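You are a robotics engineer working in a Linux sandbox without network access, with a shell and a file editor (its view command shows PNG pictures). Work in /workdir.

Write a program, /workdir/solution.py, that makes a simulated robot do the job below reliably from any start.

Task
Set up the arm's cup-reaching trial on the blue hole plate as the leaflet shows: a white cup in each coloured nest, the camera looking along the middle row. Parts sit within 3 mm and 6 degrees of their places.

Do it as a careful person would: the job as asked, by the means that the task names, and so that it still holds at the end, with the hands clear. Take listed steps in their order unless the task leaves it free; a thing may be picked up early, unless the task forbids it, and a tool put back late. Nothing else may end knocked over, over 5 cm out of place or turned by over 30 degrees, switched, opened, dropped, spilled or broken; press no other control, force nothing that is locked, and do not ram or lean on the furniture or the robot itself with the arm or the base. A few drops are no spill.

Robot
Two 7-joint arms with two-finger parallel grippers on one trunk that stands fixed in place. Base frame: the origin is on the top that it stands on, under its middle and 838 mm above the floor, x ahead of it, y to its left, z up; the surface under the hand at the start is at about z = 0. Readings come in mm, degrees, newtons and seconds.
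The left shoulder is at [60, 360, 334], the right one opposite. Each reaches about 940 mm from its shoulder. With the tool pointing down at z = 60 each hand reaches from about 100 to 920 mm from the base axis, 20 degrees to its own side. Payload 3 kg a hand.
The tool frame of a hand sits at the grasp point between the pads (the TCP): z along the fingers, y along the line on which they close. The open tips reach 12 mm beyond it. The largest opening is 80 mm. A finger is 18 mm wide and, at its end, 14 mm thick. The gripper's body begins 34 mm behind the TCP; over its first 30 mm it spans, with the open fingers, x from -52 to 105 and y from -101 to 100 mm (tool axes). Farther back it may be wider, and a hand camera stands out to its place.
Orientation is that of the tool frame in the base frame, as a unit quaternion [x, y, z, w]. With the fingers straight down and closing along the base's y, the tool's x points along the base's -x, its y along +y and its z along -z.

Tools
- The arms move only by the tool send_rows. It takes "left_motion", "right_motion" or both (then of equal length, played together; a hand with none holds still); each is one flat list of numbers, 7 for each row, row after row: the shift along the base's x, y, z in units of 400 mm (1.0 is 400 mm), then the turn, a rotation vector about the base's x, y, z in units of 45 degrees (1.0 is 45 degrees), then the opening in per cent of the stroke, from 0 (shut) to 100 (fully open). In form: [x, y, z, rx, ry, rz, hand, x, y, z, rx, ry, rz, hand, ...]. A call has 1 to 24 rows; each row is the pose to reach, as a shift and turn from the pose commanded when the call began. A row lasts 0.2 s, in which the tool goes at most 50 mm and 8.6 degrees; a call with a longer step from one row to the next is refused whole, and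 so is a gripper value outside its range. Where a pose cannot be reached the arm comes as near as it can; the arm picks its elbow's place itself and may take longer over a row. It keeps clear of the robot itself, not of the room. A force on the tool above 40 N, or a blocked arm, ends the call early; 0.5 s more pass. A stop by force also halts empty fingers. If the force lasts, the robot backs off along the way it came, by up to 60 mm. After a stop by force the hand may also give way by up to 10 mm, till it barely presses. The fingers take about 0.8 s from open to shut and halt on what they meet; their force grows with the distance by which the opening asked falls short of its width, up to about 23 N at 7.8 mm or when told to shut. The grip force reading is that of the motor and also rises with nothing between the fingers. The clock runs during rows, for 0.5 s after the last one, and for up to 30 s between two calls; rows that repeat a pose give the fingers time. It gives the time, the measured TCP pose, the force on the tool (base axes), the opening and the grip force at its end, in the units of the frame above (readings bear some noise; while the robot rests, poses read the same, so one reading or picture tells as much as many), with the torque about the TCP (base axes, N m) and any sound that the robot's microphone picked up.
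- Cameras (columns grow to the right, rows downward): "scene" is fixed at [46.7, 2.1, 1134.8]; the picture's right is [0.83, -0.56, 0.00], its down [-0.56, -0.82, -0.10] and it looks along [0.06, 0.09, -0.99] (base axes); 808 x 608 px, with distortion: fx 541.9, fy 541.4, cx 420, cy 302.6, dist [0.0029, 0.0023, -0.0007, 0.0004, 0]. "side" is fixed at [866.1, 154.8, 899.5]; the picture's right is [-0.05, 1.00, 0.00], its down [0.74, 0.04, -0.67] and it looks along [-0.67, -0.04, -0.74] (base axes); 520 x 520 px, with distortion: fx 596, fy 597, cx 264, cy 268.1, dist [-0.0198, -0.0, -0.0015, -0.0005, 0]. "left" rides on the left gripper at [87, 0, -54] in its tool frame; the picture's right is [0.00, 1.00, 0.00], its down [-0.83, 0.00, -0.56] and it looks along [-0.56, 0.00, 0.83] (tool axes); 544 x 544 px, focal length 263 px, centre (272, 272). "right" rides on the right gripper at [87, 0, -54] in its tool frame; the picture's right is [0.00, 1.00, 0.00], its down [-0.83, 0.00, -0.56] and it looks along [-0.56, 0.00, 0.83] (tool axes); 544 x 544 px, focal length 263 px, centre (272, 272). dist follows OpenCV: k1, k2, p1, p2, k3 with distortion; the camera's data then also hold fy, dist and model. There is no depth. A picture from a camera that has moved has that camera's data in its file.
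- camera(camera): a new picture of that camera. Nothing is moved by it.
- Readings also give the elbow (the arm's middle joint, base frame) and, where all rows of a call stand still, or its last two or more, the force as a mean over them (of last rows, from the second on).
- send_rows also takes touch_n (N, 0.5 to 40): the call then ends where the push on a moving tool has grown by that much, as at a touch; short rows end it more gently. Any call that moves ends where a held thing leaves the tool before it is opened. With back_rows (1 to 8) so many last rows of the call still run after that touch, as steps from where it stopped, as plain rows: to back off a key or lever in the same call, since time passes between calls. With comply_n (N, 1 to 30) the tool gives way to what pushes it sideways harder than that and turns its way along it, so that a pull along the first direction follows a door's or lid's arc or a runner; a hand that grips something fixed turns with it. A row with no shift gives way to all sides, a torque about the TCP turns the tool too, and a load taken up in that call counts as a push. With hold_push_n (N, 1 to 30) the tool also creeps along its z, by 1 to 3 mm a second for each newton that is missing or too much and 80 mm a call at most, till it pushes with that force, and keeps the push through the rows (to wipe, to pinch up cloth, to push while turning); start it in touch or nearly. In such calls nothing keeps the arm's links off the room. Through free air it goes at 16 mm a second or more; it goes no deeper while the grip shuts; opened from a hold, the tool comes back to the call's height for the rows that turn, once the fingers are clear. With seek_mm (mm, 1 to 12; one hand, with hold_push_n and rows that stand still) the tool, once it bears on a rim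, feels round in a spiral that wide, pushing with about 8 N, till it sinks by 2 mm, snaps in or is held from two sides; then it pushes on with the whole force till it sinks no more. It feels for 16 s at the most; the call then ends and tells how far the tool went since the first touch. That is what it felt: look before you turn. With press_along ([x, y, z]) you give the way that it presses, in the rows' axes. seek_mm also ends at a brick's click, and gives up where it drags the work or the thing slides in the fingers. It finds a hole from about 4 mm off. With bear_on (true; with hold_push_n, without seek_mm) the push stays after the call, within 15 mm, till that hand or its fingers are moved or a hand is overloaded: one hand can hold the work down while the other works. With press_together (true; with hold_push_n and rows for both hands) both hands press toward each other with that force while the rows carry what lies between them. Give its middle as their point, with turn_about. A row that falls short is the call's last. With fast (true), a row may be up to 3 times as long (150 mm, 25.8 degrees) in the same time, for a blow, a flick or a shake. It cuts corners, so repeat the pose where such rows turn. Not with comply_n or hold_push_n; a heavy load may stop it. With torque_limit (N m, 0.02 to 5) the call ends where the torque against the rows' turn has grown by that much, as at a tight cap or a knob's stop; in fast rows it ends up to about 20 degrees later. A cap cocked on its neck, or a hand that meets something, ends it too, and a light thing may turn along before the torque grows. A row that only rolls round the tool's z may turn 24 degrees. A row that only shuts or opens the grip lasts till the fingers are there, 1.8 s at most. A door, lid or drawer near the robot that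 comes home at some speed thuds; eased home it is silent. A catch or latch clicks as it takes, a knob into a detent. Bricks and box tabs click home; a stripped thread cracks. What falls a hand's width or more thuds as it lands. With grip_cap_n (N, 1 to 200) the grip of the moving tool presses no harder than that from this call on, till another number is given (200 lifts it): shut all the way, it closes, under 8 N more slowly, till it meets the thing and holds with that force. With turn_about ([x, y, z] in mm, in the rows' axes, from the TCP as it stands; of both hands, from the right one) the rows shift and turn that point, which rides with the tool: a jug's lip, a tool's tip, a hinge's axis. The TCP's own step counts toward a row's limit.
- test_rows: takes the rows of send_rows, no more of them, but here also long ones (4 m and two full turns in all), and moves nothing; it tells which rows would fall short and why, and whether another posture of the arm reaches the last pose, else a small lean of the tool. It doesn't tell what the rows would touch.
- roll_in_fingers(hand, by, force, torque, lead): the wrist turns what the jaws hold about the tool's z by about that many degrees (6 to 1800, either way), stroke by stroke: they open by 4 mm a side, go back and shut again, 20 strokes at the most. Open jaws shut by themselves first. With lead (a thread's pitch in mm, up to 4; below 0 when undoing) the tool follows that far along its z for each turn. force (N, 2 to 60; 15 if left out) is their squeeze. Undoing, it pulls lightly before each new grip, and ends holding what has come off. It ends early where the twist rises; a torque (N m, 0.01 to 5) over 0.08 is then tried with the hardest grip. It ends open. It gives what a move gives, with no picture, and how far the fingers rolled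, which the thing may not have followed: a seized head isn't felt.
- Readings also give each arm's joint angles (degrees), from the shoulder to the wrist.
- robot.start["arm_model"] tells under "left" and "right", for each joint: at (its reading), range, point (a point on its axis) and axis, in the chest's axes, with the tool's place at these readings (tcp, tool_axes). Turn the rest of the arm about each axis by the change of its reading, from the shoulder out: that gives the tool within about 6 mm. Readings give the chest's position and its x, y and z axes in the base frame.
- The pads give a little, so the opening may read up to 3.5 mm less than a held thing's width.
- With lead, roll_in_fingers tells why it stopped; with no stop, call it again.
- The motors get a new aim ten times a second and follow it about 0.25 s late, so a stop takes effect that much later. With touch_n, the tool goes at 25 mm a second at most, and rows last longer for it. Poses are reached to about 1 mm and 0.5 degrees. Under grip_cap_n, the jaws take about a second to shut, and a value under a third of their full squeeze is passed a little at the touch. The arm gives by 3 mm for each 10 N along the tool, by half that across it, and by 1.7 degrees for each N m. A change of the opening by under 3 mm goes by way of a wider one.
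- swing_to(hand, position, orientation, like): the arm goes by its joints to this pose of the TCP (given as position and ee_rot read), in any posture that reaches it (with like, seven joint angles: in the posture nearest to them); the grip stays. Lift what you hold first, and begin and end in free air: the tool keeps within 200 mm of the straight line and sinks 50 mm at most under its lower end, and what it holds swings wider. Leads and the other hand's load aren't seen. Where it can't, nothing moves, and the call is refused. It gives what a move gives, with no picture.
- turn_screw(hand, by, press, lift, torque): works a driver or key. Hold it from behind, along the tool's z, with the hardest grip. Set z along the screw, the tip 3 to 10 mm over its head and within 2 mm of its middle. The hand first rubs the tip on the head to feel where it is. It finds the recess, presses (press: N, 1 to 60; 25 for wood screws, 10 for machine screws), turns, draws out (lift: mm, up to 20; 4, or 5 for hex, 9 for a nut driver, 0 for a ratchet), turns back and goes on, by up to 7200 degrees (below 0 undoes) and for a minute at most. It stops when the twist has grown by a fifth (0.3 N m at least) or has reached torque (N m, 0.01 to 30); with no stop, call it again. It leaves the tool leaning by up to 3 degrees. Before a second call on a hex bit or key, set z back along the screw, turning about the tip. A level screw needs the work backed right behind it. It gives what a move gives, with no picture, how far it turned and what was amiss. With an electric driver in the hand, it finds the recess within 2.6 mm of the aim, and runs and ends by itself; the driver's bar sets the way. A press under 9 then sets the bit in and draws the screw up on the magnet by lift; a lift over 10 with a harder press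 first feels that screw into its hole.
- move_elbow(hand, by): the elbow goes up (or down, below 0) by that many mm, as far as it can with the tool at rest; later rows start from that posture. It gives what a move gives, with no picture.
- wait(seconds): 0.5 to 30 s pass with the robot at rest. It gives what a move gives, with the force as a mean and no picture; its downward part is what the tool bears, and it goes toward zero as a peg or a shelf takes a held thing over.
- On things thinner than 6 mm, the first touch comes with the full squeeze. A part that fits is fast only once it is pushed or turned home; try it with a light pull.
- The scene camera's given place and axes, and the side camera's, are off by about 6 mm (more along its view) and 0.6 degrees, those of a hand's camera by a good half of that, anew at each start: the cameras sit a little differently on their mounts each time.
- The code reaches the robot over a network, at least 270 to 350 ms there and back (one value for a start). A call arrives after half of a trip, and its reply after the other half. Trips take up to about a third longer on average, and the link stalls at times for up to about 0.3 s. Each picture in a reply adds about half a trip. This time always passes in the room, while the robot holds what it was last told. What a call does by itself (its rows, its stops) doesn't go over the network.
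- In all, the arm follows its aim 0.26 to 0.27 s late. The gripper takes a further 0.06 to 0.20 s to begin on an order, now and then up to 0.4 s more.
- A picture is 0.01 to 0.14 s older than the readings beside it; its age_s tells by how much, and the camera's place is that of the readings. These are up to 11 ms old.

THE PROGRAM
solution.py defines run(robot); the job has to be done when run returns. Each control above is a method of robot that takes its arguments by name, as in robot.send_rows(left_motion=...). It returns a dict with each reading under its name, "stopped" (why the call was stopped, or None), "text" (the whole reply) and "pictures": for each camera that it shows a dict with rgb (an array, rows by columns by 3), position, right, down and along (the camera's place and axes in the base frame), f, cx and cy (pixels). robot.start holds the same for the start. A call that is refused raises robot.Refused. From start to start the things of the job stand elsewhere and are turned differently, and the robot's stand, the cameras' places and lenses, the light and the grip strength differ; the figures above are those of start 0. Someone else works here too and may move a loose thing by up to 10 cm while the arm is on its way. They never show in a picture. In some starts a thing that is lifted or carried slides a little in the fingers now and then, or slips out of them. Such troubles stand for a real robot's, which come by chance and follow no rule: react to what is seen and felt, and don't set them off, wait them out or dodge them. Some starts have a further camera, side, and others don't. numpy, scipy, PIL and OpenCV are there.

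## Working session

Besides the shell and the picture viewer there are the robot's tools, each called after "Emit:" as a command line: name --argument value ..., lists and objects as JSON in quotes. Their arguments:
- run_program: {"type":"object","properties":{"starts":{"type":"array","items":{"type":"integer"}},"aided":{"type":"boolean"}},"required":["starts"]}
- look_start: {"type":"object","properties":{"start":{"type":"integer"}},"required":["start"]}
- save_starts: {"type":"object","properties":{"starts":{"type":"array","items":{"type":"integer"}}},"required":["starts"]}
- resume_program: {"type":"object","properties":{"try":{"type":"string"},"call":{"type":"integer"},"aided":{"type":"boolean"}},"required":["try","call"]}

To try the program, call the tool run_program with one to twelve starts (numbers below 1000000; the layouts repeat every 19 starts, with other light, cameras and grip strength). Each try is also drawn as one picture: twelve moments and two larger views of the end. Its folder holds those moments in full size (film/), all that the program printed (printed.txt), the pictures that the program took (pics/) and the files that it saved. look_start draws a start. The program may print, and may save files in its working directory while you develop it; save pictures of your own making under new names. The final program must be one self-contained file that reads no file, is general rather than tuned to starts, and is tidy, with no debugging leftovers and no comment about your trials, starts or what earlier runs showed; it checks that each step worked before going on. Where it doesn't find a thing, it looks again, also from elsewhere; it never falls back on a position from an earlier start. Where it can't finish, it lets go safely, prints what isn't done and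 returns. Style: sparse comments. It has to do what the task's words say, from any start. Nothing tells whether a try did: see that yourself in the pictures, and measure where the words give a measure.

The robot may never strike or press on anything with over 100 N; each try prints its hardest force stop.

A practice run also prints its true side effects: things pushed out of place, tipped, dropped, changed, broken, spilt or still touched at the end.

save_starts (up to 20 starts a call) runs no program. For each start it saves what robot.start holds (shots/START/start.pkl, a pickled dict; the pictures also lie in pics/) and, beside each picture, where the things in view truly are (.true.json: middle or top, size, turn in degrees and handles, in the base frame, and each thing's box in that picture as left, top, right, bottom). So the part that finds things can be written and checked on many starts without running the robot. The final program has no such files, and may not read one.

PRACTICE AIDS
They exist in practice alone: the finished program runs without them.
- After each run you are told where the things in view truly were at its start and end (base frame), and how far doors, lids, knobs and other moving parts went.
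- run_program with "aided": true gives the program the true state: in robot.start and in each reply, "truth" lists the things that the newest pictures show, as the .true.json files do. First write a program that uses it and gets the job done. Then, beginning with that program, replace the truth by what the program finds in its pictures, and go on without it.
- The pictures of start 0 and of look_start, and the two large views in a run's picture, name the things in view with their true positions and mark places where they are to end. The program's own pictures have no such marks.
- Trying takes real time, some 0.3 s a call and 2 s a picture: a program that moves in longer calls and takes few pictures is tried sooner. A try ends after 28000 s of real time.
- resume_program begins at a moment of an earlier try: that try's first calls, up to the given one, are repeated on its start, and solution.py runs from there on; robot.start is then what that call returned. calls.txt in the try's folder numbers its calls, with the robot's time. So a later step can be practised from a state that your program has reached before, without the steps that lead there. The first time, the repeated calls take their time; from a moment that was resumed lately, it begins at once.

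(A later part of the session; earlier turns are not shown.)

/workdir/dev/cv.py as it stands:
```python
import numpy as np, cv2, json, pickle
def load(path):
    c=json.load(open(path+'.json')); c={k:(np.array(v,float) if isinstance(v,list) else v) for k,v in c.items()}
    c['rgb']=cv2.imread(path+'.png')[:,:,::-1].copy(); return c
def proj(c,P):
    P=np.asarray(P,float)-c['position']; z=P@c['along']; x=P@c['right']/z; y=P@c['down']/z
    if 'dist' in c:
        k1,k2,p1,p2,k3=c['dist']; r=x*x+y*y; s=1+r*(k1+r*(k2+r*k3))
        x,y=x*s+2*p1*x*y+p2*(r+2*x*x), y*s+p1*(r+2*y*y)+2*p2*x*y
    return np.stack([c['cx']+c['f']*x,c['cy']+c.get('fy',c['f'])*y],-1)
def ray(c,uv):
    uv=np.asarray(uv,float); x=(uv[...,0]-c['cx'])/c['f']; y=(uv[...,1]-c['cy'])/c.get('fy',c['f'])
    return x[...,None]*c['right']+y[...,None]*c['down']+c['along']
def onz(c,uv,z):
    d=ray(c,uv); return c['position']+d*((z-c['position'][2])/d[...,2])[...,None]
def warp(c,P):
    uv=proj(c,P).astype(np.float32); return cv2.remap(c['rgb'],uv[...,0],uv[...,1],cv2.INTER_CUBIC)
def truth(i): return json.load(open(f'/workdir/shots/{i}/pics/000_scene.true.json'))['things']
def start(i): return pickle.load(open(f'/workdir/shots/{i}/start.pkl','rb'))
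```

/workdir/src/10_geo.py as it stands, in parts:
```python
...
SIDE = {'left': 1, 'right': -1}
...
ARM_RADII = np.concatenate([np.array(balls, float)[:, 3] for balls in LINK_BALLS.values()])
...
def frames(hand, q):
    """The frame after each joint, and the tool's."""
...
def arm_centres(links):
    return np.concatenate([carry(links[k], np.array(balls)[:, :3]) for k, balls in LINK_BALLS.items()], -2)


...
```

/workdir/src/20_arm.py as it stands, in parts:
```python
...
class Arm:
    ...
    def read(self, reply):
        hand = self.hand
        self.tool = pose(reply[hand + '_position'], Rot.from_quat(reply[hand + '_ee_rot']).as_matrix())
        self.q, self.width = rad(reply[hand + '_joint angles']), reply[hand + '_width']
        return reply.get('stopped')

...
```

View /workdir/dev/m1.png

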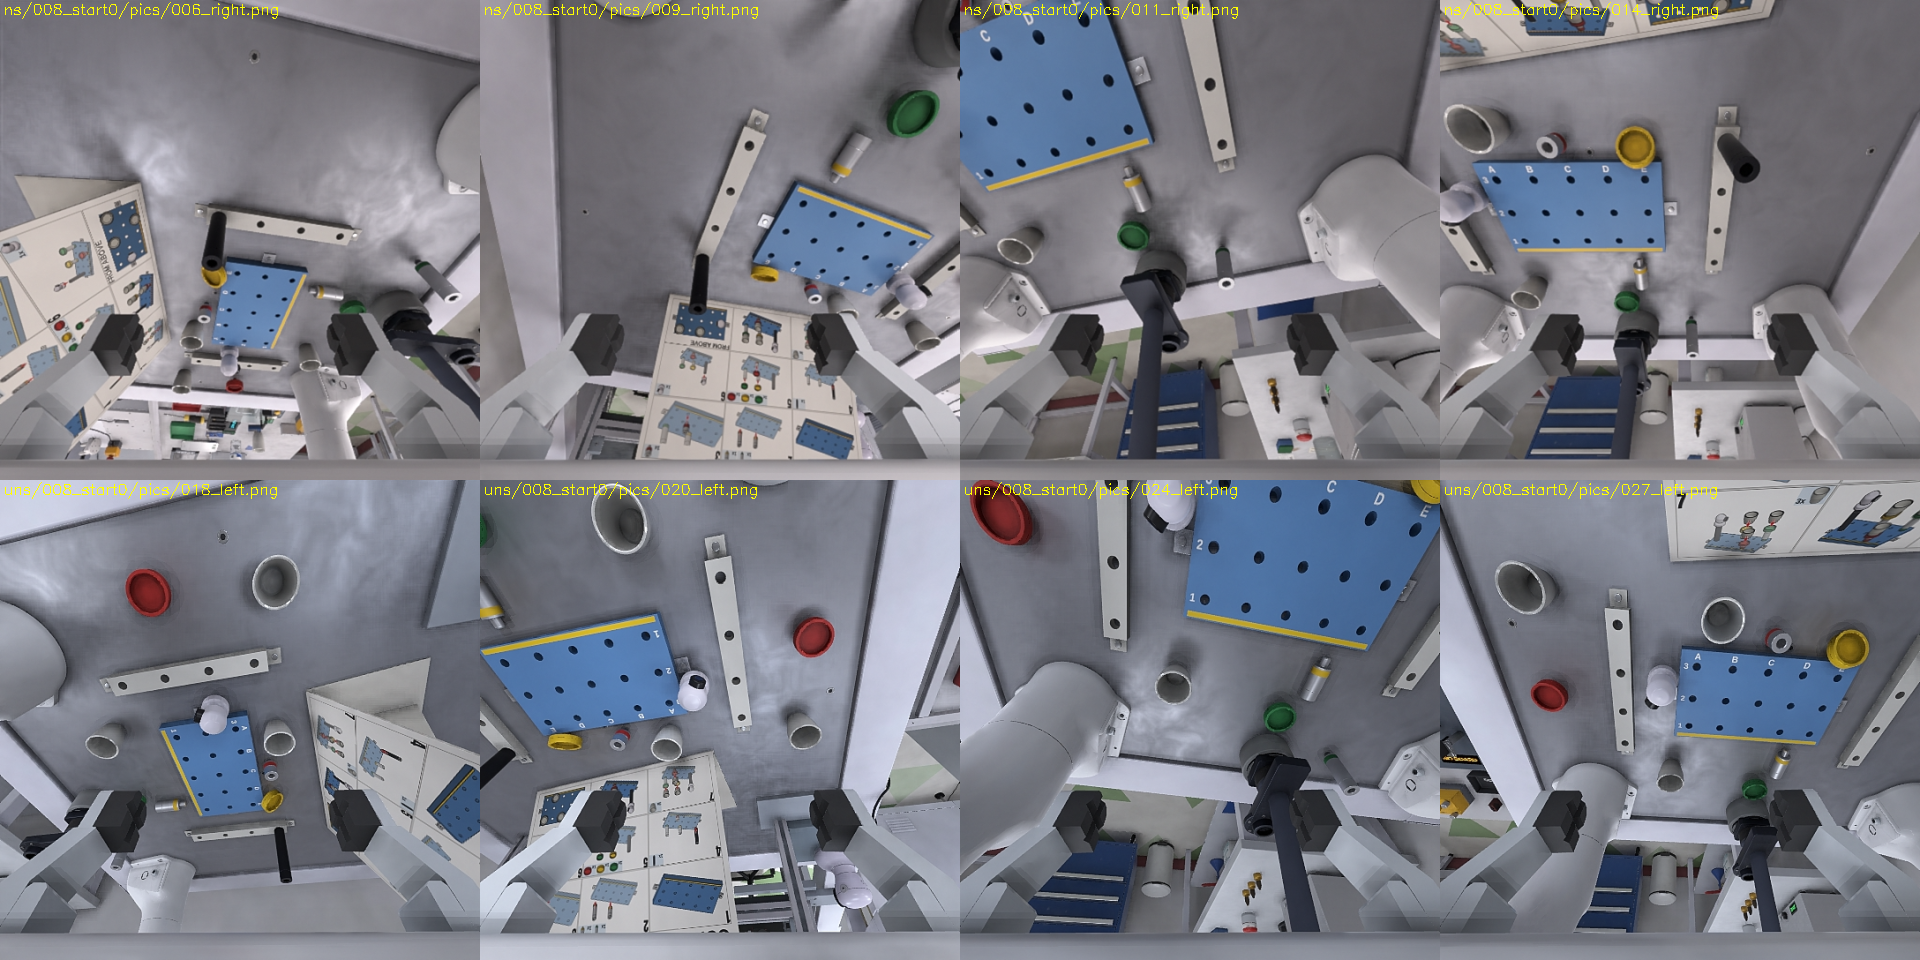

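Emit:
run_program --starts '[3,4,5,6,7,8,9,10,11,12,13,14]' --aided true

```text
start 3: the program ran to its end; ended at 54 s after 26 calls; force stops 0; side effects: none; picture: runs/009_start3/film.png
truly, at the start (base frame, mm): short post middle [210.0, -310.0, 22.0], turned 83.0 degrees; red cup nest middle [297.0, 191.0, 15.0], turned 117.0 degrees; white trial cup middle [377.0, 353.0, 25.0], turned 75.0 degrees; medium post middle [38.0, 80.0, 35.0], turned -67.0 degrees; yellow cup nest middle [110.0, -52.0, 14.0], turned -174.0 degrees; white trial cup middle [406.0, 242.0, 25.0], turned -164.0 degrees; tall post middle [85.0, -127.0, 47.0], turned 16.0 degrees; green cup nest middle [323.0, 54.0, 14.0], turned 92.0 degrees; white trial cup middle [250.0, 346.0, 25.0], turned -132.0 degrees; camera mast middle [315.0, -215.0, 69.0], turned -90.0 degrees; white trial camera middle [52.0, 157.0, 39.0], turned 178.0 degrees; leaflet middle [473.0, -102.0, 133.0], turned -91.0 degrees; cell camera head middle [777.0, 431.0, 123.0], turned to 0.0 degrees (shut -90.0, open 90.0); cell camera lens middle [798.0, 406.0, 132.0], turned to -0.1 degrees (shut -15.0, open 60.0); cell camera middle [776.0, 451.0, 87.0], turned -90.0 degrees; camera lead middle [702.0, 521.0, 19.0]
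truly, at the end (base frame, mm): short post middle [210.0, -310.0, 22.0], turned 83.0 degrees; red cup nest middle [297.0, 191.0, 15.0], turned 117.0 degrees; white trial cup middle [377.0, 353.0, 25.0], turned 75.0 degrees; medium post middle [38.0, 80.0, 35.0], turned -67.0 degrees; yellow cup nest middle [110.0, -52.0, 14.0], turned -174.0 degrees; white trial cup middle [406.0, 242.0, 25.0], turned -164.0 degrees; tall post middle [85.0, -127.0, 47.0], turned 16.0 degrees; green cup nest middle [323.0, 54.0, 14.0], turned 92.0 degrees; white trial cup middle [250.0, 346.0, 25.0], turned -132.0 degrees; camera mast middle [315.0, -215.0, 69.0], turned -90.0 degrees; white trial camera middle [52.0, 157.0, 39.0], turned 178.0 degrees; cell camera head middle [777.0, 431.0, 123.0], turned to 0.0 degrees (shut -90.0, open 90.0); cell camera lens middle [798.0, 406.0, 132.0], turned to -0.1 degrees (shut -15.0, open 60.0)
truly, parts that move: cell camera head turns from -90 (shut) to 90 (open) degrees: 0 at the start, 0 to 0 on the way, 0 at the end; cell camera lens turns from -15 (shut) to 60 (open) degrees: -0.1 at the start, -0.1 to -0.1 on the way, -0.1 at the end

start 4: the program ran to its end; ended at 50 s after 25 calls; force stops 0; side effects: none; picture: runs/009_start4/film.png
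truly, at the start (base frame, mm): short post middle [440.0, -54.0, 22.0], turned 106.0 degrees; red cup nest middle [208.0, -42.0, 14.0], turned -176.0 degrees; white trial cup middle [138.0, 56.0, 25.0], turned 86.0 degrees; medium post middle [426.0, -142.0, 35.0], turned 51.0 degrees; yellow cup nest middle [442.0, 91.0, 15.0], turned -104.0 degrees; white trial cup middle [137.0, 150.0, 25.0], turned 129.0 degrees; tall post middle [170.0, -145.0, 13.0], turned 2.0 degrees; green cup nest middle [366.0, 195.0, 14.0], turned 112.0 degrees; white trial cup middle [307.0, 359.0, 25.0], turned 53.0 degrees; camera mast middle [415.0, -215.0, 69.0], turned -90.0 degrees; white trial camera middle [494.0, 297.0, 39.0], turned 18.0 degrees; leaflet middle [588.0, 6.0, 133.0], turned -89.0 degrees; cell camera head middle [877.0, 431.0, 123.0], turned to 0.0 degrees (shut -90.0, open 90.0); cell camera lens middle [898.0, 406.0, 132.0], turned to -0.1 degrees (shut -15.0, open 60.0); camera lead middle [802.0, 521.0, 19.0]; cell camera middle [876.0, 452.0, 87.0], turned -90.0 degrees
truly, at the end (base frame, mm): short post middle [440.0, -54.0, 22.0], turned 106.0 degrees; red cup nest middle [208.0, -42.0, 14.0], turned -176.0 degrees; white trial cup middle [138.0, 56.0, 25.0], turned 86.0 degrees; medium post middle [426.0, -142.0, 35.0], turned 51.0 degrees; yellow cup nest middle [442.0, 91.0, 15.0], turned -104.0 degrees; white trial cup middle [137.0, 150.0, 25.0], turned 129.0 degrees; tall post middle [170.0, -145.0, 13.0], turned 2.0 degrees; green cup nest middle [366.0, 195.0, 14.0], turned 112.0 degrees; white trial cup middle [307.0, 359.0, 25.0], turned 53.0 degrees; camera mast middle [415.0, -215.0, 69.0], turned -90.0 degrees; white trial camera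 middle [494.0, 297.0, 39.0], turned 18.0 degrees
truly, parts that move: cell camera head turns from -90 (shut) to 90 (open) degrees: 0 at the start, 0 to 0 on the way, 0 at the end; cell camera lens turns from -15 (shut) to 60 (open) degrees: -0.1 at the start, -0.1 to -0.1 on the way, -0.1 at the end

start 5: the program ran to its end; ended at 50 s after 25 calls; force stops 0; side effects: none; picture: runs/009_start5/film.png
truly, at the start (base frame, mm): short post middle [255.0, 10.0, 26.0], turned 10.0 degrees; red cup nest middle [330.0, 171.0, 14.0], turned -96.0 degrees; white trial cup middle [260.0, 323.0, 25.0], turned 41.0 degrees; medium post middle [182.0, 16.0, 35.0], turned -115.0 degrees; yellow cup nest middle [97.0, 101.0, 15.0], turned -55.0 degrees; white trial cup middle [518.0, 320.0, 25.0], turned 73.0 degrees; tall post middle [101.0, 33.0, 47.0], turned -18.0 degrees; green cup nest middle [139.0, -77.0, 15.0], turned 66.0 degrees; white trial cup middle [436.0, 196.0, 25.0], turned -28.0 degrees; camera mast middle [415.0, -215.0, 69.0], turned -90.0 degrees; white trial camera middle [418.0, -113.0, 39.0], turned 42.0 degrees; leaflet middle [594.0, -31.0, 133.0], turned -93.0 degrees; cell camera head middle [877.0, 431.0, 123.0], turned to 0.0 degrees (shut -90.0, open 90.0); cell camera lens middle [898.0, 406.0, 132.0], turned to -0.1 degrees (shut -15.0, open 60.0); camera lead middle [802.0, 521.0, 19.0]; cell camera middle [876.0, 452.0, 87.0], turned -90.0 degrees
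truly, at the end (base frame, mm): short post middle [255.0, 10.0, 26.0], turned 10.0 degrees; red cup nest middle [330.0, 171.0, 14.0], turned -96.0 degrees; white trial cup middle [260.0, 323.0, 25.0], turned 41.0 degrees; medium post middle [182.0, 16.0, 35.0], turned -115.0 degrees; yellow cup nest middle [97.0, 101.0, 15.0], turned -55.0 degrees; white trial cup middle [518.0, 320.0, 25.0], turned 73.0 degrees; tall post middle [101.0, 33.0, 47.0], turned -18.0 degrees; green cup nest middle [139.0, -77.0, 15.0], turned 66.0 degrees; white trial cup middle [436.0, 196.0, 25.0], turned -28.0 degrees; camera mast middle [415.0, -215.0, 69.0], turned -90.0 degrees; white trial camera middle [418.0, -113.0, 39.0], turned 42.0 degrees
truly, parts that move: cell camera head turns from -90 (shut) to 90 (open) degrees: 0 at the start, 0 to 0 on the way, 0 at the end; cell camera lens turns from -15 (shut) to 60 (open) degrees: -0.1 at the start, -0.1 to -0.1 on the way, -0.1 at the end

start 6: the program ran to its end; ended at 51 s after 25 calls; force stops 0; side effects: none; picture: runs/009_start6/film.png
truly, at the start (base frame, mm): short post middle [119.0, -136.0, 22.0], turned -47.0 degrees; red cup nest middle [124.0, -17.0, 15.0], turned 160.0 degrees; white trial cup middle [98.0, 185.0, 25.0], turned -5.0 degrees; medium post middle [23.0, -127.0, 35.0], turned -89.0 degrees; yellow cup nest middle [424.0, 10.0, 15.0], turned 104.0 degrees; white trial cup middle [340.0, 335.0, 25.0], turned 1.0 degrees; tall post middle [99.0, 67.0, 47.0], turned -85.0 degrees; green cup nest middle [317.0, 189.0, 15.0], turned -75.0 degrees; white trial cup middle [429.0, 324.0, 25.0], turned -40.0 degrees; camera mast middle [415.0, -215.0, 69.0], turned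 -90.0 degrees; white trial camera middle [412.0, 235.0, 43.0], turned -90.0 degrees; leaflet middle [624.0, 1.0, 133.0], turned -89.0 degrees; cell camera head middle [877.0, 431.0, 123.0], turned to 0.0 degrees (shut -90.0, open 90.0); camera lead middle [802.0, 521.0, 19.0]; cell camera lens middle [898.0, 405.0, 132.0], turned to -0.1 degrees (shut -15.0, open 60.0)
truly, at the end (base frame, mm): short post middle [119.0, -136.0, 22.0], turned -47.0 degrees; red cup nest middle [124.0, -17.0, 15.0], turned 160.0 degrees; white trial cup middle [98.0, 185.0, 25.0], turned -5.0 degrees; medium post middle [23.0, -127.0, 35.0], turned -89.0 degrees; yellow cup nest middle [424.0, 10.0, 15.0], turned 104.0 degrees; white trial cup middle [340.0, 335.0, 25.0], turned 1.0 degrees; tall post middle [99.0, 67.0, 47.0], turned -85.0 degrees; green cup nest middle [317.0, 189.0, 15.0], turned -75.0 degrees; white trial cup middle [429.0, 324.0, 25.0], turned -40.0 degrees; camera mast middle [415.0, -215.0, 69.0], turned -90.0 degrees; white trial camera middle [412.0, 235.0, 43.0], turned -90.0 degrees
truly, parts that move: cell camera head turns from -90 (shut) to 90 (open) degrees: 0 at the start, 0 to 0 on the way, 0 at the end; cell camera lens turns from -15 (shut) to 60 (open) degrees: -0.1 at the start, -0.1 to -0.1 on the way, -0.1 at the end

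start 7: the program ran to its end; ended at 52 s after 25 calls; force stops 0; side effects: none; picture: runs/009_start7/film.png
truly, at the start (base frame, mm): short post middle [332.0, -314.0, 22.0], turned 121.0 degrees; red cup nest middle [323.0, 309.0, 15.0], turned 114.0 degrees; white trial cup middle [105.0, 208.0, 25.0], turned 47.0 degrees; medium post middle [91.0, -48.0, 35.0], turned 171.0 degrees; yellow cup nest middle [162.0, 48.0, 15.0], turned 108.0 degrees; white trial cup middle [491.0, 318.0, 25.0], turned 176.0 degrees; tall post middle [433.0, -135.0, 47.0], turned 11.0 degrees; green cup nest middle [197.0, -43.0, 14.0], turned 55.0 degrees; white trial cup middle [407.0, 355.0, 25.0], turned -20.0 degrees; camera mast middle [415.0, -215.0, 69.0], turned -90.0 degrees; white trial camera middle [445.0, -47.0, 24.0], turned 80.0 degrees; leaflet middle [577.0, 13.0, 133.0], turned -91.0 degrees; cell camera head middle [877.0, 431.0, 123.0], turned to 0.0 degrees (shut -90.0, open 90.0); cell camera lens middle [898.0, 406.0, 132.0], turned to -0.1 degrees (shut -15.0, open 60.0)
truly, at the end (base frame, mm): short post middle [332.0, -314.0, 22.0], turned 121.0 degrees; red cup nest middle [323.0, 309.0, 15.0], turned 114.0 degrees; white trial cup middle [105.0, 208.0, 25.0], turned 47.0 degrees; medium post middle [91.0, -48.0, 35.0], turned 171.0 degrees; yellow cup nest middle [162.0, 48.0, 15.0], turned 108.0 degrees; white trial cup middle [491.0, 318.0, 25.0], turned 176.0 degrees; tall post middle [433.0, -135.0, 47.0], turned 11.0 degrees; green cup nest middle [197.0, -43.0, 14.0], turned 55.0 degrees; white trial cup middle [407.0, 355.0, 25.0], turned -20.0 degrees; camera mast middle [415.0, -215.0, 69.0], turned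 -90.0 degrees; white trial camera middle [445.0, -47.0, 24.0], turned 80.0 degrees
truly, parts that move: cell camera head turns from -90 (shut) to 90 (open) degrees: 0 at the start, 0 to 0 on the way, 0 at the end; cell camera lens turns from -15 (shut) to 60 (open) degrees: -0.1 at the start, -0.1 to -0.1 on the way, -0.1 at the end

start 8: the program ran to its end; ended at 47 s after 25 calls; force stops 0; side effects: none; picture: runs/009_start8/film.png
truly, at the start (base frame, mm): short post middle [347.0, -251.0, 22.0], turned 157.0 degrees; red cup nest middle [347.0, 198.0, 14.0], turned -72.0 degrees; white trial cup middle [476.0, 279.0, 25.0], turned 102.0 degrees; medium post middle [162.0, 18.0, 35.0], turned 26.0 degrees; yellow cup nest middle [512.0, 369.0, 15.0], turned 67.0 degrees; white trial cup middle [430.0, 189.0, 25.0], turned -60.0 degrees; tall post middle [177.0, 78.0, 47.0], turned 6.0 degrees; green cup nest middle [210.0, -90.0, 14.0], turned -111.0 degrees; white trial cup middle [412.0, 364.0, 25.0], turned 116.0 degrees; camera mast middle [415.0, -215.0, 69.0], turned -90.0 degrees; white trial camera middle [453.0, 84.0, 21.0], turned 102.0 degrees; leaflet middle [618.0, -68.0, 133.0], turned -80.0 degrees; cell camera head middle [877.0, 431.0, 123.0], turned to 0.0 degrees (shut -90.0, open 90.0); cell camera lens middle [898.0, 405.0, 132.0], turned to -0.1 degrees (shut -15.0, open 60.0); camera lead middle [802.0, 521.0, 19.0]; cell camera middle [876.0, 451.0, 87.0], turned -90.0 degrees
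truly, at the end (base frame, mm): short post middle [347.0, -251.0, 22.0], turned 157.0 degrees; red cup nest middle [347.0, 198.0, 14.0], turned -72.0 degrees; white trial cup middle [476.0, 279.0, 25.0], turned 102.0 degrees; medium post middle [162.0, 18.0, 35.0], turned 26.0 degrees; yellow cup nest middle [512.0, 369.0, 15.0], turned 67.0 degrees; white trial cup middle [430.0, 189.0, 25.0], turned -60.0 degrees; tall post middle [177.0, 78.0, 47.0], turned 6.0 degrees; green cup nest middle [210.0, -90.0, 14.0], turned -111.0 degrees; white trial cup middle [412.0, 364.0, 25.0], turned 116.0 degrees; camera mast middle [415.0, -215.0, 69.0], turned -90.0 degrees; white trial camera middle [453.0, 84.0, 21.0], turned 102.0 degrees
truly, parts that move: cell camera head turns from -90 (shut) to 90 (open) degrees: 0 at the start, 0 to 0 on the way, 0 at the end; cell camera lens turns from -15 (shut) to 60 (open) degrees: -0.1 at the start, -0.1 to -0.1 on the way, -0.1 at the end

start 9: the program ran to its end; ended at 46 s after 23 calls; force stops 0; side effects: none; picture: runs/009_start9/film.png
truly, at the start (base frame, mm): short post middle [183.0, 63.0, 22.0], turned -141.0 degrees; red cup nest middle [431.0, 81.0, 15.0], turned 148.0 degrees; white trial cup middle [169.0, 149.0, 25.0], turned -98.0 degrees; medium post middle [433.0, -9.0, 35.0], turned -139.0 degrees; yellow cup nest middle [307.0, 199.0, 14.0], turned 156.0 degrees; white trial cup middle [269.0, 347.0, 25.0], turned -66.0 degrees; tall post middle [319.0, -174.0, 47.0], turned 52.0 degrees; green cup nest middle [53.0, 149.0, 15.0], turned -92.0 degrees; white trial cup middle [480.0, 305.0, 25.0], turned 31.0 degrees; camera mast middle [415.0, -215.0, 69.0],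 turned -90.0 degrees; white trial camera middle [386.0, 186.0, 29.0], turned -179.0 degrees; leaflet middle [620.0, -47.0, 133.0], turned -81.0 degrees
truly, at the end (base frame, mm): short post middle [183.0, 63.0, 22.0], turned -141.0 degrees; red cup nest middle [431.0, 81.0, 15.0], turned 148.0 degrees; white trial cup middle [169.0, 149.0, 25.0], turned -98.0 degrees; medium post middle [433.0, -9.0, 35.0], turned -139.0 degrees; yellow cup nest middle [307.0, 199.0, 14.0], turned 156.0 degrees; white trial cup middle [269.0, 347.0, 25.0], turned -66.0 degrees; tall post middle [319.0, -174.0, 47.0], turned 52.0 degrees; green cup nest middle [53.0, 149.0, 15.0], turned -92.0 degrees; white trial cup middle [480.0, 305.0, 25.0], turned 31.0 degrees; camera mast middle [415.0, -215.0, 69.0], turned -90.0 degrees; white trial camera middle [386.0, 186.0, 29.0], turned -179.0 degrees

start 10: the program ran to its end; ended at 51 s after 25 calls; force stops 0; side effects: none; picture: runs/009_start10/film.png
truly, at the start (base frame, mm): short post middle [180.0, -39.0, 13.0], turned 87.0 degrees; red cup nest middle [264.0, 168.0, 14.0], turned -158.0 degrees; white trial cup middle [250.0, 320.0, 25.0], turned -159.0 degrees; medium post middle [235.0, -289.0, 35.0], turned -1.0 degrees; yellow cup nest middle [126.0, 72.0, 15.0], turned -46.0 degrees; white trial cup middle [402.0, 330.0, 25.0], turned 23.0 degrees; tall post middle [447.0, -63.0, 13.0], turned -96.0 degrees; green cup nest middle [141.0, -110.0, 15.0], turned 164.0 degrees; white trial cup middle [374.0, 187.0, 25.0], turned -63.0 degrees; camera mast middle [415.0, -215.0, 69.0], turned -90.0 degrees; white trial camera middle [517.0, 367.0, 39.0], turned 123.0 degrees; leaflet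 middle [616.0, -64.0, 133.0], turned -81.0 degrees; tester lid clamp middle [121.0, 632.0, -21.0], turned to 90.0 degrees (shut 0.0, open 90.0)
truly, at the end (base frame, mm): short post middle [180.0, -39.0, 13.0], turned 87.0 degrees; red cup nest middle [264.0, 168.0, 14.0], turned -158.0 degrees; white trial cup middle [250.0, 320.0, 25.0], turned -159.0 degrees; medium post middle [235.0, -289.0, 35.0], turned -1.0 degrees; yellow cup nest middle [126.0, 72.0, 15.0], turned -46.0 degrees; white trial cup middle [402.0, 330.0, 25.0], turned 23.0 degrees; tall post middle [447.0, -63.0, 13.0], turned -96.0 degrees; green cup nest middle [141.0, -110.0, 15.0], turned 164.0 degrees; white trial cup middle [374.0, 187.0, 25.0], turned -63.0 degrees; camera mast middle [415.0, -215.0, 69.0], turned -90.0 degrees; white trial camera middle [517.0, 367.0, 39.0], turned 123.0 degrees
truly, parts that move: tester lid clamp turns from 0 (shut) to 90 (open) degrees: 90 at the start, 90 to 90 on the way, 90 at the end

start 11: the program ran to its end; ended at 50 s after 25 calls; force stops 0; side effects: none; picture: runs/009_start11/film.png
truly, at the start (base frame, mm): short post middle [448.0, -105.0, 22.0], turned 76.0 degrees; red cup nest middle [427.0, 127.0, 15.0], turned -61.0 degrees; white trial cup middle [243.0, 306.0, 25.0], turned -5.0 degrees; medium post middle [277.0, -285.0, 35.0], turned 46.0 degrees; yellow cup nest middle [339.0, 177.0, 14.0], turned 73.0 degrees; white trial cup middle [348.0, 285.0, 25.0], turned -36.0 degrees; tall post middle [176.0, -72.0, 47.0], turned -14.0 degrees; green cup nest middle [108.0, 79.0, 15.0], turned 90.0 degrees; white trial cup middle [475.0, 331.0, 25.0], turned -113.0 degrees; camera mast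 middle [415.0, -215.0, 69.0], turned -90.0 degrees; white trial camera middle [179.0, 128.0, 21.0], turned -86.0 degrees; leaflet middle [605.0, -8.0, 133.0], turned -86.0 degrees
truly, at the end (base frame, mm): short post middle [448.0, -105.0, 22.0], turned 76.0 degrees; red cup nest middle [427.0, 127.0, 15.0], turned -61.0 degrees; white trial cup middle [243.0, 306.0, 25.0], turned -5.0 degrees; medium post middle [277.0, -285.0, 35.0], turned 46.0 degrees; yellow cup nest middle [339.0, 177.0, 14.0], turned 73.0 degrees; white trial cup middle [348.0, 285.0, 25.0], turned -36.0 degrees; tall post middle [176.0, -72.0, 47.0], turned -14.0 degrees; green cup nest middle [108.0, 79.0, 15.0], turned 90.0 degrees; white trial cup middle [475.0, 331.0, 25.0], turned -113.0 degrees; camera mast middle [415.0, -215.0, 69.0], turned -90.0 degrees; white trial camera middle [179.0, 128.0, 21.0], turned -86.0 degrees

start 12: the program ran to its end; ended at 49 s after 24 calls; force stops 0; side effects: none; picture: runs/009_start12/film.png
truly, at the start (base frame, mm): short post middle [223.0, -250.0, 22.0], turned -136.0 degrees; red cup nest middle [199.0, -17.0, 15.0], turned -158.0 degrees; white trial cup middle [383.0, 347.0, 25.0], turned 108.0 degrees; medium post middle [70.0, 48.0, 35.0], turned 31.0 degrees; yellow cup nest middle [95.0, 196.0, 15.0], turned -68.0 degrees; white trial cup middle [152.0, 78.0, 25.0], turned 133.0 degrees; tall post middle [439.0, -123.0, 47.0], turned -87.0 degrees; green cup nest middle [266.0, 167.0, 14.0], turned 26.0 degrees; white trial cup middle [504.0, 272.0, 25.0], turned 139.0 degrees; camera mast middle [415.0, -215.0, 69.0], turned -90.0 degrees; white trial camera middle [277.0, 314.0, 39.0],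 turned -5.0 degrees; leaflet middle [597.0, -30.0, 133.0], turned -85.0 degrees; camera lead middle [802.0, 521.0, 19.0]; cell camera head middle [877.0, 431.0, 123.0], turned to 0.0 degrees (shut -90.0, open 90.0); cell camera lens middle [898.0, 406.0, 132.0], turned to -0.1 degrees (shut -15.0, open 60.0); cell camera middle [876.0, 452.0, 87.0], turned -90.0 degrees
truly, at the end (base frame, mm): short post middle [223.0, -250.0, 22.0], turned -136.0 degrees; red cup nest middle [199.0, -17.0, 15.0], turned -158.0 degrees; white trial cup middle [383.0, 347.0, 25.0], turned 108.0 degrees; medium post middle [70.0, 48.0, 35.0], turned 31.0 degrees; yellow cup nest middle [95.0, 196.0, 15.0], turned -68.0 degrees; white trial cup middle [152.0, 78.0, 25.0], turned 133.0 degrees; tall post middle [439.0, -123.0, 47.0], turned -87.0 degrees; green cup nest middle [266.0, 167.0, 14.0], turned 26.0 degrees; white trial cup middle [504.0, 272.0, 25.0], turned 139.0 degrees; camera mast middle [415.0, -215.0, 69.0], turned -90.0 degrees; white trial camera middle [277.0, 314.0, 39.0], turned -5.0 degrees
truly, parts that move: cell camera head turns from -90 (shut) to 90 (open) degrees: 0 at the start, 0 to 0 on the way, 0 at the end; cell camera lens turns from -15 (shut) to 60 (open) degrees: -0.1 at the start, -0.1 to -0.1 on the way, -0.1 at the end

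start 13: the program ran to its end; ended at 43 s after 23 calls; force stops 0; side effects: none; picture: runs/009_start13/film.png
truly, at the start (base frame, mm): short post middle [164.0, -265.0, 22.0], turned 15.0 degrees; red cup nest middle [311.0, 199.0, 14.0], turned 104.0 degrees; white trial cup middle [229.0, 347.0, 25.0], turned 69.0 degrees; medium post middle [445.0, 75.0, 35.0], turned 21.0 degrees; yellow cup nest middle [161.0, 52.0, 15.0], turned -52.0 degrees; white trial cup middle [110.0, 229.0, 25.0], turned 169.0 degrees; tall post middle [177.0, -19.0, 13.0], turned -97.0 degrees; green cup nest middle [155.0, -124.0, 15.0], turned 27.0 degrees; white trial cup middle [470.0, 329.0, 25.0], turned 165.0 degrees; camera mast middle [415.0, -215.0, 69.0], turned -90.0 degrees; white trial camera middle [421.0, 139.0, 39.0], turned 164.0 degrees; leaflet middle [585.0, -42.0, 133.0], turned -89.0 degrees
truly, at the end (base frame, mm): short post middle [164.0, -265.0, 22.0], turned 15.0 degrees; red cup nest middle [311.0, 199.0, 14.0], turned 104.0 degrees; white trial cup middle [229.0, 347.0, 25.0], turned 69.0 degrees; medium post middle [445.0, 75.0, 35.0], turned 21.0 degrees; yellow cup nest middle [161.0, 52.0, 15.0], turned -52.0 degrees; white trial cup middle [110.0, 229.0, 25.0], turned 169.0 degrees; tall post middle [177.0, -19.0, 13.0], turned -97.0 degrees; green cup nest middle [155.0, -124.0, 15.0], turned 27.0 degrees; white trial cup middle [470.0, 329.0, 25.0], turned 165.0 degrees; camera mast middle [415.0, -215.0, 69.0], turned -90.0 degrees; white trial camera middle [421.0, 139.0, 39.0], turned 164.0 degrees

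start 14: the program ran to its end; ended at 50 s after 24 calls; force stops 0; side effects: none; picture: runs/009_start14/film.png
truly, at the start (base frame, mm): short post middle [441.0, 61.0, 22.0], turned 174.0 degrees; red cup nest middle [425.0, -62.0, 15.0], turned 34.0 degrees; white trial cup middle [418.0, 356.0, 25.0], turned 94.0 degrees; medium post middle [187.0, -33.0, 35.0], turned -177.0 degrees; yellow cup nest middle [263.0, 305.0, 15.0], turned -112.0 degrees; white trial cup middle [332.0, 388.0, 25.0], turned -179.0 degrees; tall post middle [449.0, -327.0, 47.0], turned -143.0 degrees; green cup nest middle [132.0, -131.0, 15.0], turned -156.0 degrees; white trial cup middle [48.0, 205.0, 25.0], turned -9.0 degrees; camera mast middle [415.0, -215.0, 69.0], turned -90.0 degrees; white trial camera middle [263.0, 168.0, 39.0], turned -58.0 degrees; leaflet middle [579.0, 10.0, 133.0], turned -90.0 degrees; cell camera head middle [877.0, 431.0, 123.0], turned to 0.0 degrees (shut -90.0, open 90.0)
truly, at the end (base frame, mm): short post middle [441.0, 61.0, 22.0], turned 174.0 degrees; red cup nest middle [425.0, -62.0, 15.0], turned 34.0 degrees; white trial cup middle [418.0, 356.0, 25.0], turned 94.0 degrees; medium post middle [187.0, -33.0, 35.0], turned -177.0 degrees; yellow cup nest middle [263.0, 305.0, 15.0], turned -112.0 degrees; white trial cup middle [332.0, 388.0, 25.0], turned -179.0 degrees; tall post middle [449.0, -327.0, 47.0], turned -143.0 degrees; green cup nest middle [132.0, -131.0, 15.0], turned -156.0 degrees; white trial cup middle [48.0, 205.0, 25.0], turned -9.0 degrees; camera mast middle [415.0, -215.0, 69.0], turned -90.0 degrees; white trial camera middle [263.0, 168.0, 39.0], turned -58.0 degrees
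truly, parts that move: cell camera head turns from -90 (shut) to 90 (open) degrees: 0 at the start, 0 to 0 on the way, 0 at the end
```

Emit:
run_program --starts '[15,16,17,18]' --aided true

```text
start 15: the program ran to its end; ended at 48 s after 24 calls; force stops 0; side effects: none; picture: runs/010_start15/film.png
truly, at the start (base frame, mm): short post middle [236.0, -269.0, 22.0], turned 74.0 degrees; red cup nest middle [160.0, -21.0, 15.0], turned 171.0 degrees; white trial cup middle [254.0, 321.0, 25.0], turned -80.0 degrees; medium post middle [75.0, -41.0, 35.0], turned -62.0 degrees; yellow cup nest middle [419.0, 279.0, 14.0], turned -168.0 degrees; white trial cup middle [425.0, 72.0, 25.0], turned 94.0 degrees; tall post middle [448.0, -106.0, 47.0], turned 81.0 degrees; green cup nest middle [254.0, 189.0, 15.0], turned -7.0 degrees; white trial cup middle [103.0, 95.0, 25.0], turned 118.0 degrees; camera mast middle [415.0, -215.0, 69.0], turned -90.0 degrees; white trial camera middle [171.0, 78.0, 24.0], turned 90.0 degrees; leaflet middle [606.0, -25.0, 133.0], turned -85.0 degrees; cell camera head middle [877.0, 431.0, 123.0], turned to 0.0 degrees (shut -90.0, open 90.0); camera lead middle [802.0, 521.0, 19.0]; cell camera lens middle [898.0, 405.0, 132.0], turned to -0.1 degrees (shut -15.0, open 60.0); cell camera middle [876.0, 451.0, 87.0], turned -90.0 degrees
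truly, at the end (base frame, mm): short post middle [236.0, -269.0, 22.0], turned 74.0 degrees; red cup nest middle [160.0, -21.0, 15.0], turned 171.0 degrees; white trial cup middle [254.0, 321.0, 25.0], turned -80.0 degrees; medium post middle [75.0, -41.0, 35.0], turned -62.0 degrees; yellow cup nest middle [419.0, 279.0, 14.0], turned -168.0 degrees; white trial cup middle [425.0, 72.0, 25.0], turned 94.0 degrees; tall post middle [448.0, -106.0, 47.0], turned 81.0 degrees; green cup nest middle [254.0, 189.0, 15.0], turned -7.0 degrees; white trial cup middle [103.0, 95.0, 25.0], turned 118.0 degrees; camera mast middle [415.0, -215.0, 69.0], turned -90.0 degrees; white trial camera middle [171.0, 78.0, 24.0], turned 90.0 degrees
truly, parts that move: cell camera head turns from -90 (shut) to 90 (open) degrees: 0 at the start, 0 to 0 on the way, 0 at the end; cell camera lens turns from -15 (shut) to 60 (open) degrees: -0.1 at the start, -0.1 to -0.1 on the way, -0.1 at the end

start 16: the program ran to its end; ended at 51 s after 26 calls; force stops 0; side effects: none; picture: runs/010_start16/film.png
truly, at the start (base frame, mm): short post middle [263.0, -139.0, 22.0], turned 125.0 degrees; red cup nest middle [175.0, -117.0, 15.0], turned -129.0 degrees; white trial cup middle [104.0, 83.0, 25.0], turned -151.0 degrees; medium post middle [448.0, -277.0, 35.0], turned -162.0 degrees; yellow cup nest middle [409.0, 174.0, 14.0], turned 92.0 degrees; white trial cup middle [84.0, 209.0, 25.0], turned -65.0 degrees; tall post middle [450.0, -66.0, 13.0], turned 87.0 degrees; green cup nest middle [500.0, 304.0, 15.0], turned -116.0 degrees; white trial cup middle [382.0, 334.0, 25.0], turned -97.0 degrees; camera mast middle [415.0, -215.0,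 69.0], turned -90.0 degrees; white trial camera middle [233.0, 311.0, 23.0], turned -8.0 degrees; leaflet middle [621.0, -49.0, 133.0], turned -98.0 degrees; cell camera head middle [877.0, 431.0, 123.0], turned to 0.0 degrees (shut -90.0, open 90.0); cell camera lens middle [898.0, 405.0, 132.0], turned to -0.1 degrees (shut -15.0, open 60.0); camera lead middle [802.0, 521.0, 19.0]; cell camera middle [876.0, 451.0, 87.0], turned -90.0 degrees
truly, at the end (base frame, mm): short post middle [263.0, -139.0, 22.0], turned 125.0 degrees; red cup nest middle [175.0, -117.0, 15.0], turned -129.0 degrees; white trial cup middle [104.0, 83.0, 25.0], turned -151.0 degrees; medium post middle [448.0, -277.0, 35.0], turned -162.0 degrees; yellow cup nest middle [409.0, 174.0, 14.0], turned 92.0 degrees; white trial cup middle [84.0, 209.0, 25.0], turned -65.0 degrees; tall post middle [450.0, -66.0, 13.0], turned 87.0 degrees; green cup nest middle [500.0, 304.0, 15.0], turned -116.0 degrees; white trial cup middle [382.0, 334.0, 25.0], turned -97.0 degrees; camera mast middle [415.0, -215.0, 69.0], turned -90.0 degrees; white trial camera middle [233.0, 311.0, 23.0], turned -8.0 degrees
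truly, parts that move: cell camera head turns from -90 (shut) to 90 (open) degrees: 0 at the start, 0 to 0 on the way, 0 at the end; cell camera lens turns from -15 (shut) to 60 (open) degrees: -0.1 at the start, -0.1 to -0.1 on the way, -0.1 at the end

start 17: the program ran to its end; ended at 49 s after 24 calls; force stops 0; side effects: none; picture: runs/010_start17/film.png
truly, at the start (base frame, mm): short post middle [116.0, -60.0, 22.0], turned 61.0 degrees; red cup nest middle [413.0, 312.0, 15.0], turned -129.0 degrees; white trial cup middle [272.0, 317.0, 25.0], turned -38.0 degrees; medium post middle [443.0, -155.0, 35.0], turned -67.0 degrees; yellow cup nest middle [387.0, 399.0, 15.0], turned 156.0 degrees; white trial cup middle [117.0, 43.0, 25.0], turned 178.0 degrees; tall post middle [356.0, -159.0, 47.0], turned -15.0 degrees; green cup nest middle [418.0, 35.0, 14.0], turned 164.0 degrees; white trial cup middle [503.0, 313.0, 25.0], turned 150.0 degrees; camera mast middle [415.0, -215.0, 69.0], turned -90.0 degrees; white trial camera middle [418.0, 159.0, 24.0], turned 175.0 degrees; leaflet middle [618.0, -44.0, 133.0], turned -98.0 degrees
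truly, at the end (base frame, mm): short post middle [116.0, -60.0, 22.0], turned 61.0 degrees; red cup nest middle [413.0, 312.0, 15.0], turned -129.0 degrees; white trial cup middle [272.0, 317.0, 25.0], turned -38.0 degrees; medium post middle [443.0, -155.0, 35.0], turned -67.0 degrees; yellow cup nest middle [387.0, 399.0, 15.0], turned 156.0 degrees; white trial cup middle [117.0, 43.0, 25.0], turned 178.0 degrees; tall post middle [356.0, -159.0, 47.0], turned -15.0 degrees; green cup nest middle [418.0, 35.0, 14.0], turned 164.0 degrees; white trial cup middle [503.0, 313.0, 25.0], turned 150.0 degrees; camera mast middle [415.0, -215.0, 69.0], turned -90.0 degrees; white trial camera middle [418.0, 159.0, 24.0], turned 175.0 degrees

start 18: the program crashed; ended at 13 s after 6 calls; force stops 0; side effects: pressed on wall right with the arm or base; picture: runs/010_start18/film.png
truly, at the start (base frame, mm): short post middle [165.0, -211.0, 22.0], turned -98.0 degrees; red cup nest middle [412.0, 96.0, 14.0], turned -88.0 degrees; white trial cup middle [127.0, 202.0, 25.0], turned 77.0 degrees; medium post middle [100.0, 16.0, 35.0], turned 178.0 degrees; yellow cup nest middle [207.0, 185.0, 14.0], turned -90.0 degrees; white trial cup middle [177.0, 421.0, 25.0], turned -18.0 degrees; tall post middle [414.0, -114.0, 47.0], turned -66.0 degrees; green cup nest middle [429.0, 197.0, 15.0], turned 74.0 degrees; white trial cup middle [463.0, 445.0, 25.0], turned 72.0 degrees; camera mast middle [415.0, -165.0, 69.0], turned -90.0 degrees; white trial camera middle [299.0, 360.0, 39.0], turned -96.0 degrees; leaflet middle [616.0, -18.0, 133.0], turned -99.0 degrees; cell camera head middle [877.0, 481.0, 123.0], turned to 0.0 degrees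 (shut -90.0, open 90.0); camera lead middle [802.0, 571.0, 19.0]
truly, at the end (base frame, mm): short post middle [165.0, -211.0, 22.0], turned -98.0 degrees; red cup nest middle [412.0, 96.0, 14.0], turned -88.0 degrees; white trial cup middle [127.0, 202.0, 25.0], turned 77.0 degrees; medium post middle [100.0, 16.0, 35.0], turned 178.0 degrees; yellow cup nest middle [207.0, 185.0, 14.0], turned -90.0 degrees; white trial cup middle [177.0, 421.0, 25.0], turned -18.0 degrees; tall post middle [414.0, -114.0, 47.0], turned -66.0 degrees; green cup nest middle [429.0, 197.0, 15.0], turned 74.0 degrees; white trial cup middle [463.0, 445.0, 25.0], turned 72.0 degrees; camera mast middle [415.0, -165.0, 69.0], turned -90.0 degrees; white trial camera middle [299.0, 360.0, 39.0], turned -96.0 degrees; leaflet middle [616.0, -18.0, 133.0], turned -99.0 degrees
truly, parts that move: cell camera head turns from -90 (shut) to 90 (open) degrees: 0 at the start, 0 to 0 on the way, 0 at the end
Traceback (most recent call last):
  File "solution.py", line 390, in run
    a.travel(q, S)
    ~~~~~~~~^^^^^^
  File "solution.py", line 360, in travel
    self.swing(q)
    ~~~~~~~~~~^^^
  File "solution.py", line 315, in swing
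    raise Trouble(f'the {self.hand} arm was stopped on its way')
<run_path>.Trouble: the right arm was stopped on its way
```

```bash
cd /workdir; ls runs
python - <<'E'
import sys; sys.path.insert(0,'dev')
from cv import *
for k in truth(0): print(k)
E
```

```text
002_start10
003_start0
004_start0
005_start0
006_start0
007_start0
008_start0
008_start1
008_start2
009_start10
009_start11
009_start12
009_start13
009_start14
009_start3
009_start4
009_start5
009_start6
009_start7
009_start8
009_start9
010_start15
010_start16
010_start17
010_start18
{'name': 'short post', 'centre': [416.0, 66.0, 22.0], 'size': [26.0, 26.0, 44.0], 'yaw': -50.0, 'tilt': 0, 'foot_top_z': [0.0, 44.0], 'box': [537, 217, 553, 233]}
{'name': 'red cup nest', 'centre': [298.0, 400.0, 15.0], 'size': [52.0, 52.0, 29.0], 'yaw': 6.0, 'tilt': 0, 'foot_top_z': [0.0, 29.0], 'box': [395, 118, 419, 144]}
{'name': 'white trial cup', 'centre': [138.0, 195.0, 25.0], 'size': [54.0, 52.0, 50.0], 'yaw': 92.0, 'tilt': 0, 'foot_top_z': [0.0, 51.0], 'box': [387, 236, 412, 263]}
{'name': 'medium post', 'centre': [176.0, -25.0, 13.0], 'size': [26.0, 26.0, 69.0], 'yaw': -91.0, 'tilt': 90, 'foot_top_z': [-3.0, 29.0], 'box': [458, 316, 490, 342]}
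{'name': 'yellow cup nest', 'centre': [406.0, -42.0, 14.0], 'size': [52.0, 52.0, 29.0], 'yaw': -82.0, 'tilt': 34, 'foot_top_z': [-15.0, 43.0], 'box': [560, 257, 584, 283]}
{'name': 'white trial cup', 'centre': [452.0, 385.0, 25.0], 'size': [54.0, 52.0, 50.0], 'yaw': 59.0, 'tilt': 0, 'foot_top_z': [0.0, 51.0], 'box': [458, 79, 484, 110]}
{'name': 'tall post', 'centre': [21.0, -126.0, 47.0], 'size': [26.0, 26.0, 94.0], 'yaw': 143.0, 'tilt': 0, 'foot_top_z': [0.0, 94.0], 'box': [436, 405, 452, 423]}
{'name': 'green cup nest', 'centre': [100.0, 11.0, 15.0], 'size': [52.0, 52.0, 29.0], 'yaw': 111.0, 'tilt': 0, 'foot_top_z': [0.0, 29.0], 'box': [423, 321, 448, 347]}
{'name': 'white trial cup', 'centre': [437.0, 149.0, 25.0], 'size': [54.0, 52.0, 50.0], 'yaw': -3.0, 'tilt': 0, 'foot_top_z': [0.0, 51.0], 'box': [518, 172, 545, 201]}
{'name': 'camera mast', 'centre': [415.0, -165.0, 69.0], 'size': [26.0, 26.0, 129.0], 'yaw': -90.0, 'tilt': 0, 'foot_top_z': [4.0, 133.0], 'box': [603, 306, 638, 323]}
{'name': 'white trial camera', 'centre': [337.0, 221.0, 39.0], 'size': [46.0, 52.0, 77.0], 'yaw': -121.0, 'tilt': 0, 'foot_top_z': [0.0, 77.0], 'box': [459, 171, 484, 199]}
{'name': 'leaflet', 'centre': [613.0, 21.0, 133.0], 'size': [420.0, 193.0, 265.0], 'yaw': -83.0, 'tilt': 0, 'foot_top_z': [0.0, 265.0], 'box': [529, 36, 724, 296]}
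```

```bash
cd /workdir; cat runs/010_start18/calls.txt; ls runs/010_start18/film
python - <<'E'
import pickle,numpy as np,glob
exec(open('src/10_geo.py').read())
for f in sorted(glob.glob('runs/0[01][890]_start*/log.pkl')):
    L=pickle.load(open(f,'rb'))
    c=[(arm_centres(frames(l[0],l[1]))[:,1]*SIDE[l[0]]+ARM_RADII).max().round() for l in L]
    x=[(arm_centres(frames(l[0],l[1]))[:,0]-ARM_RADII).min().round() for l in L]
    print(f[5:17],np.array(c),min(x))
E
```

```text
1 0.9 s send_rows
2 2.5 s send_rows
3 4.0 s swing_to
4 7.8 s swing_to
5 8.1 s camera
6 12.4 s swing_to
00_0s.png
01_0s.png
02_0s.png
03_8s.png
04_8s.png
05_8s.png
06_8s.png
07_8s.png
08_8s.png
09_13s.png
10_13s.png
11_13s.png
008_start0/l [535. 566. 669. 562. 537. 698. 703. 653.] -259.0
008_start1/l [550. 725. 670. 625. 535. 698. 702. 653.] -168.0
008_start2/l [535. 567. 669. 553. 533. 697. 702. 653.] -260.0
009_start10/ [564. 726. 669. 624. 535. 697. 703. 653.] -168.0
009_start11/ [552. 726. 669. 624. 535. 697. 702. 654.] -169.0
009_start12/ [536. 567. 669. 552. 534. 697. 702. 653.] -260.0
009_start13/ [535. 567. 669. 552. 532. 509. 703. 653.] -265.0
009_start14/ [565. 725. 670. 624. 534. 697. 702. 654.] -168.0
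009_start3/l [551. 725. 670. 624. 533. 697. 702. 654.] -168.0
009_start4/l [538. 565. 668. 561. 538. 698. 702. 653.] -259.0
009_start5/l [537. 567. 669. 551. 539. 697. 702. 654.] -259.0
009_start6/l [565. 726. 669. 625. 535. 697. 702. 653.] -168.0
009_start7/l [533. 568. 669. 552. 536. 697. 702. 654.] -259.0
009_start8/l [536. 567. 669. 552. 534. 697. 702. 653.] -259.0
009_start9/l [538. 567. 669. 561. 535. 697. 702. 653.] -258.0
010_start15/ [535. 567. 670. 561. 534. 697. 703. 654.] -258.0
010_start16/ [549. 726. 669. 626. 533. 697. 702. 653.] -168.0
010_start17/ [551. 725. 669. 625. 535. 697. 702. 653.] -168.0
```

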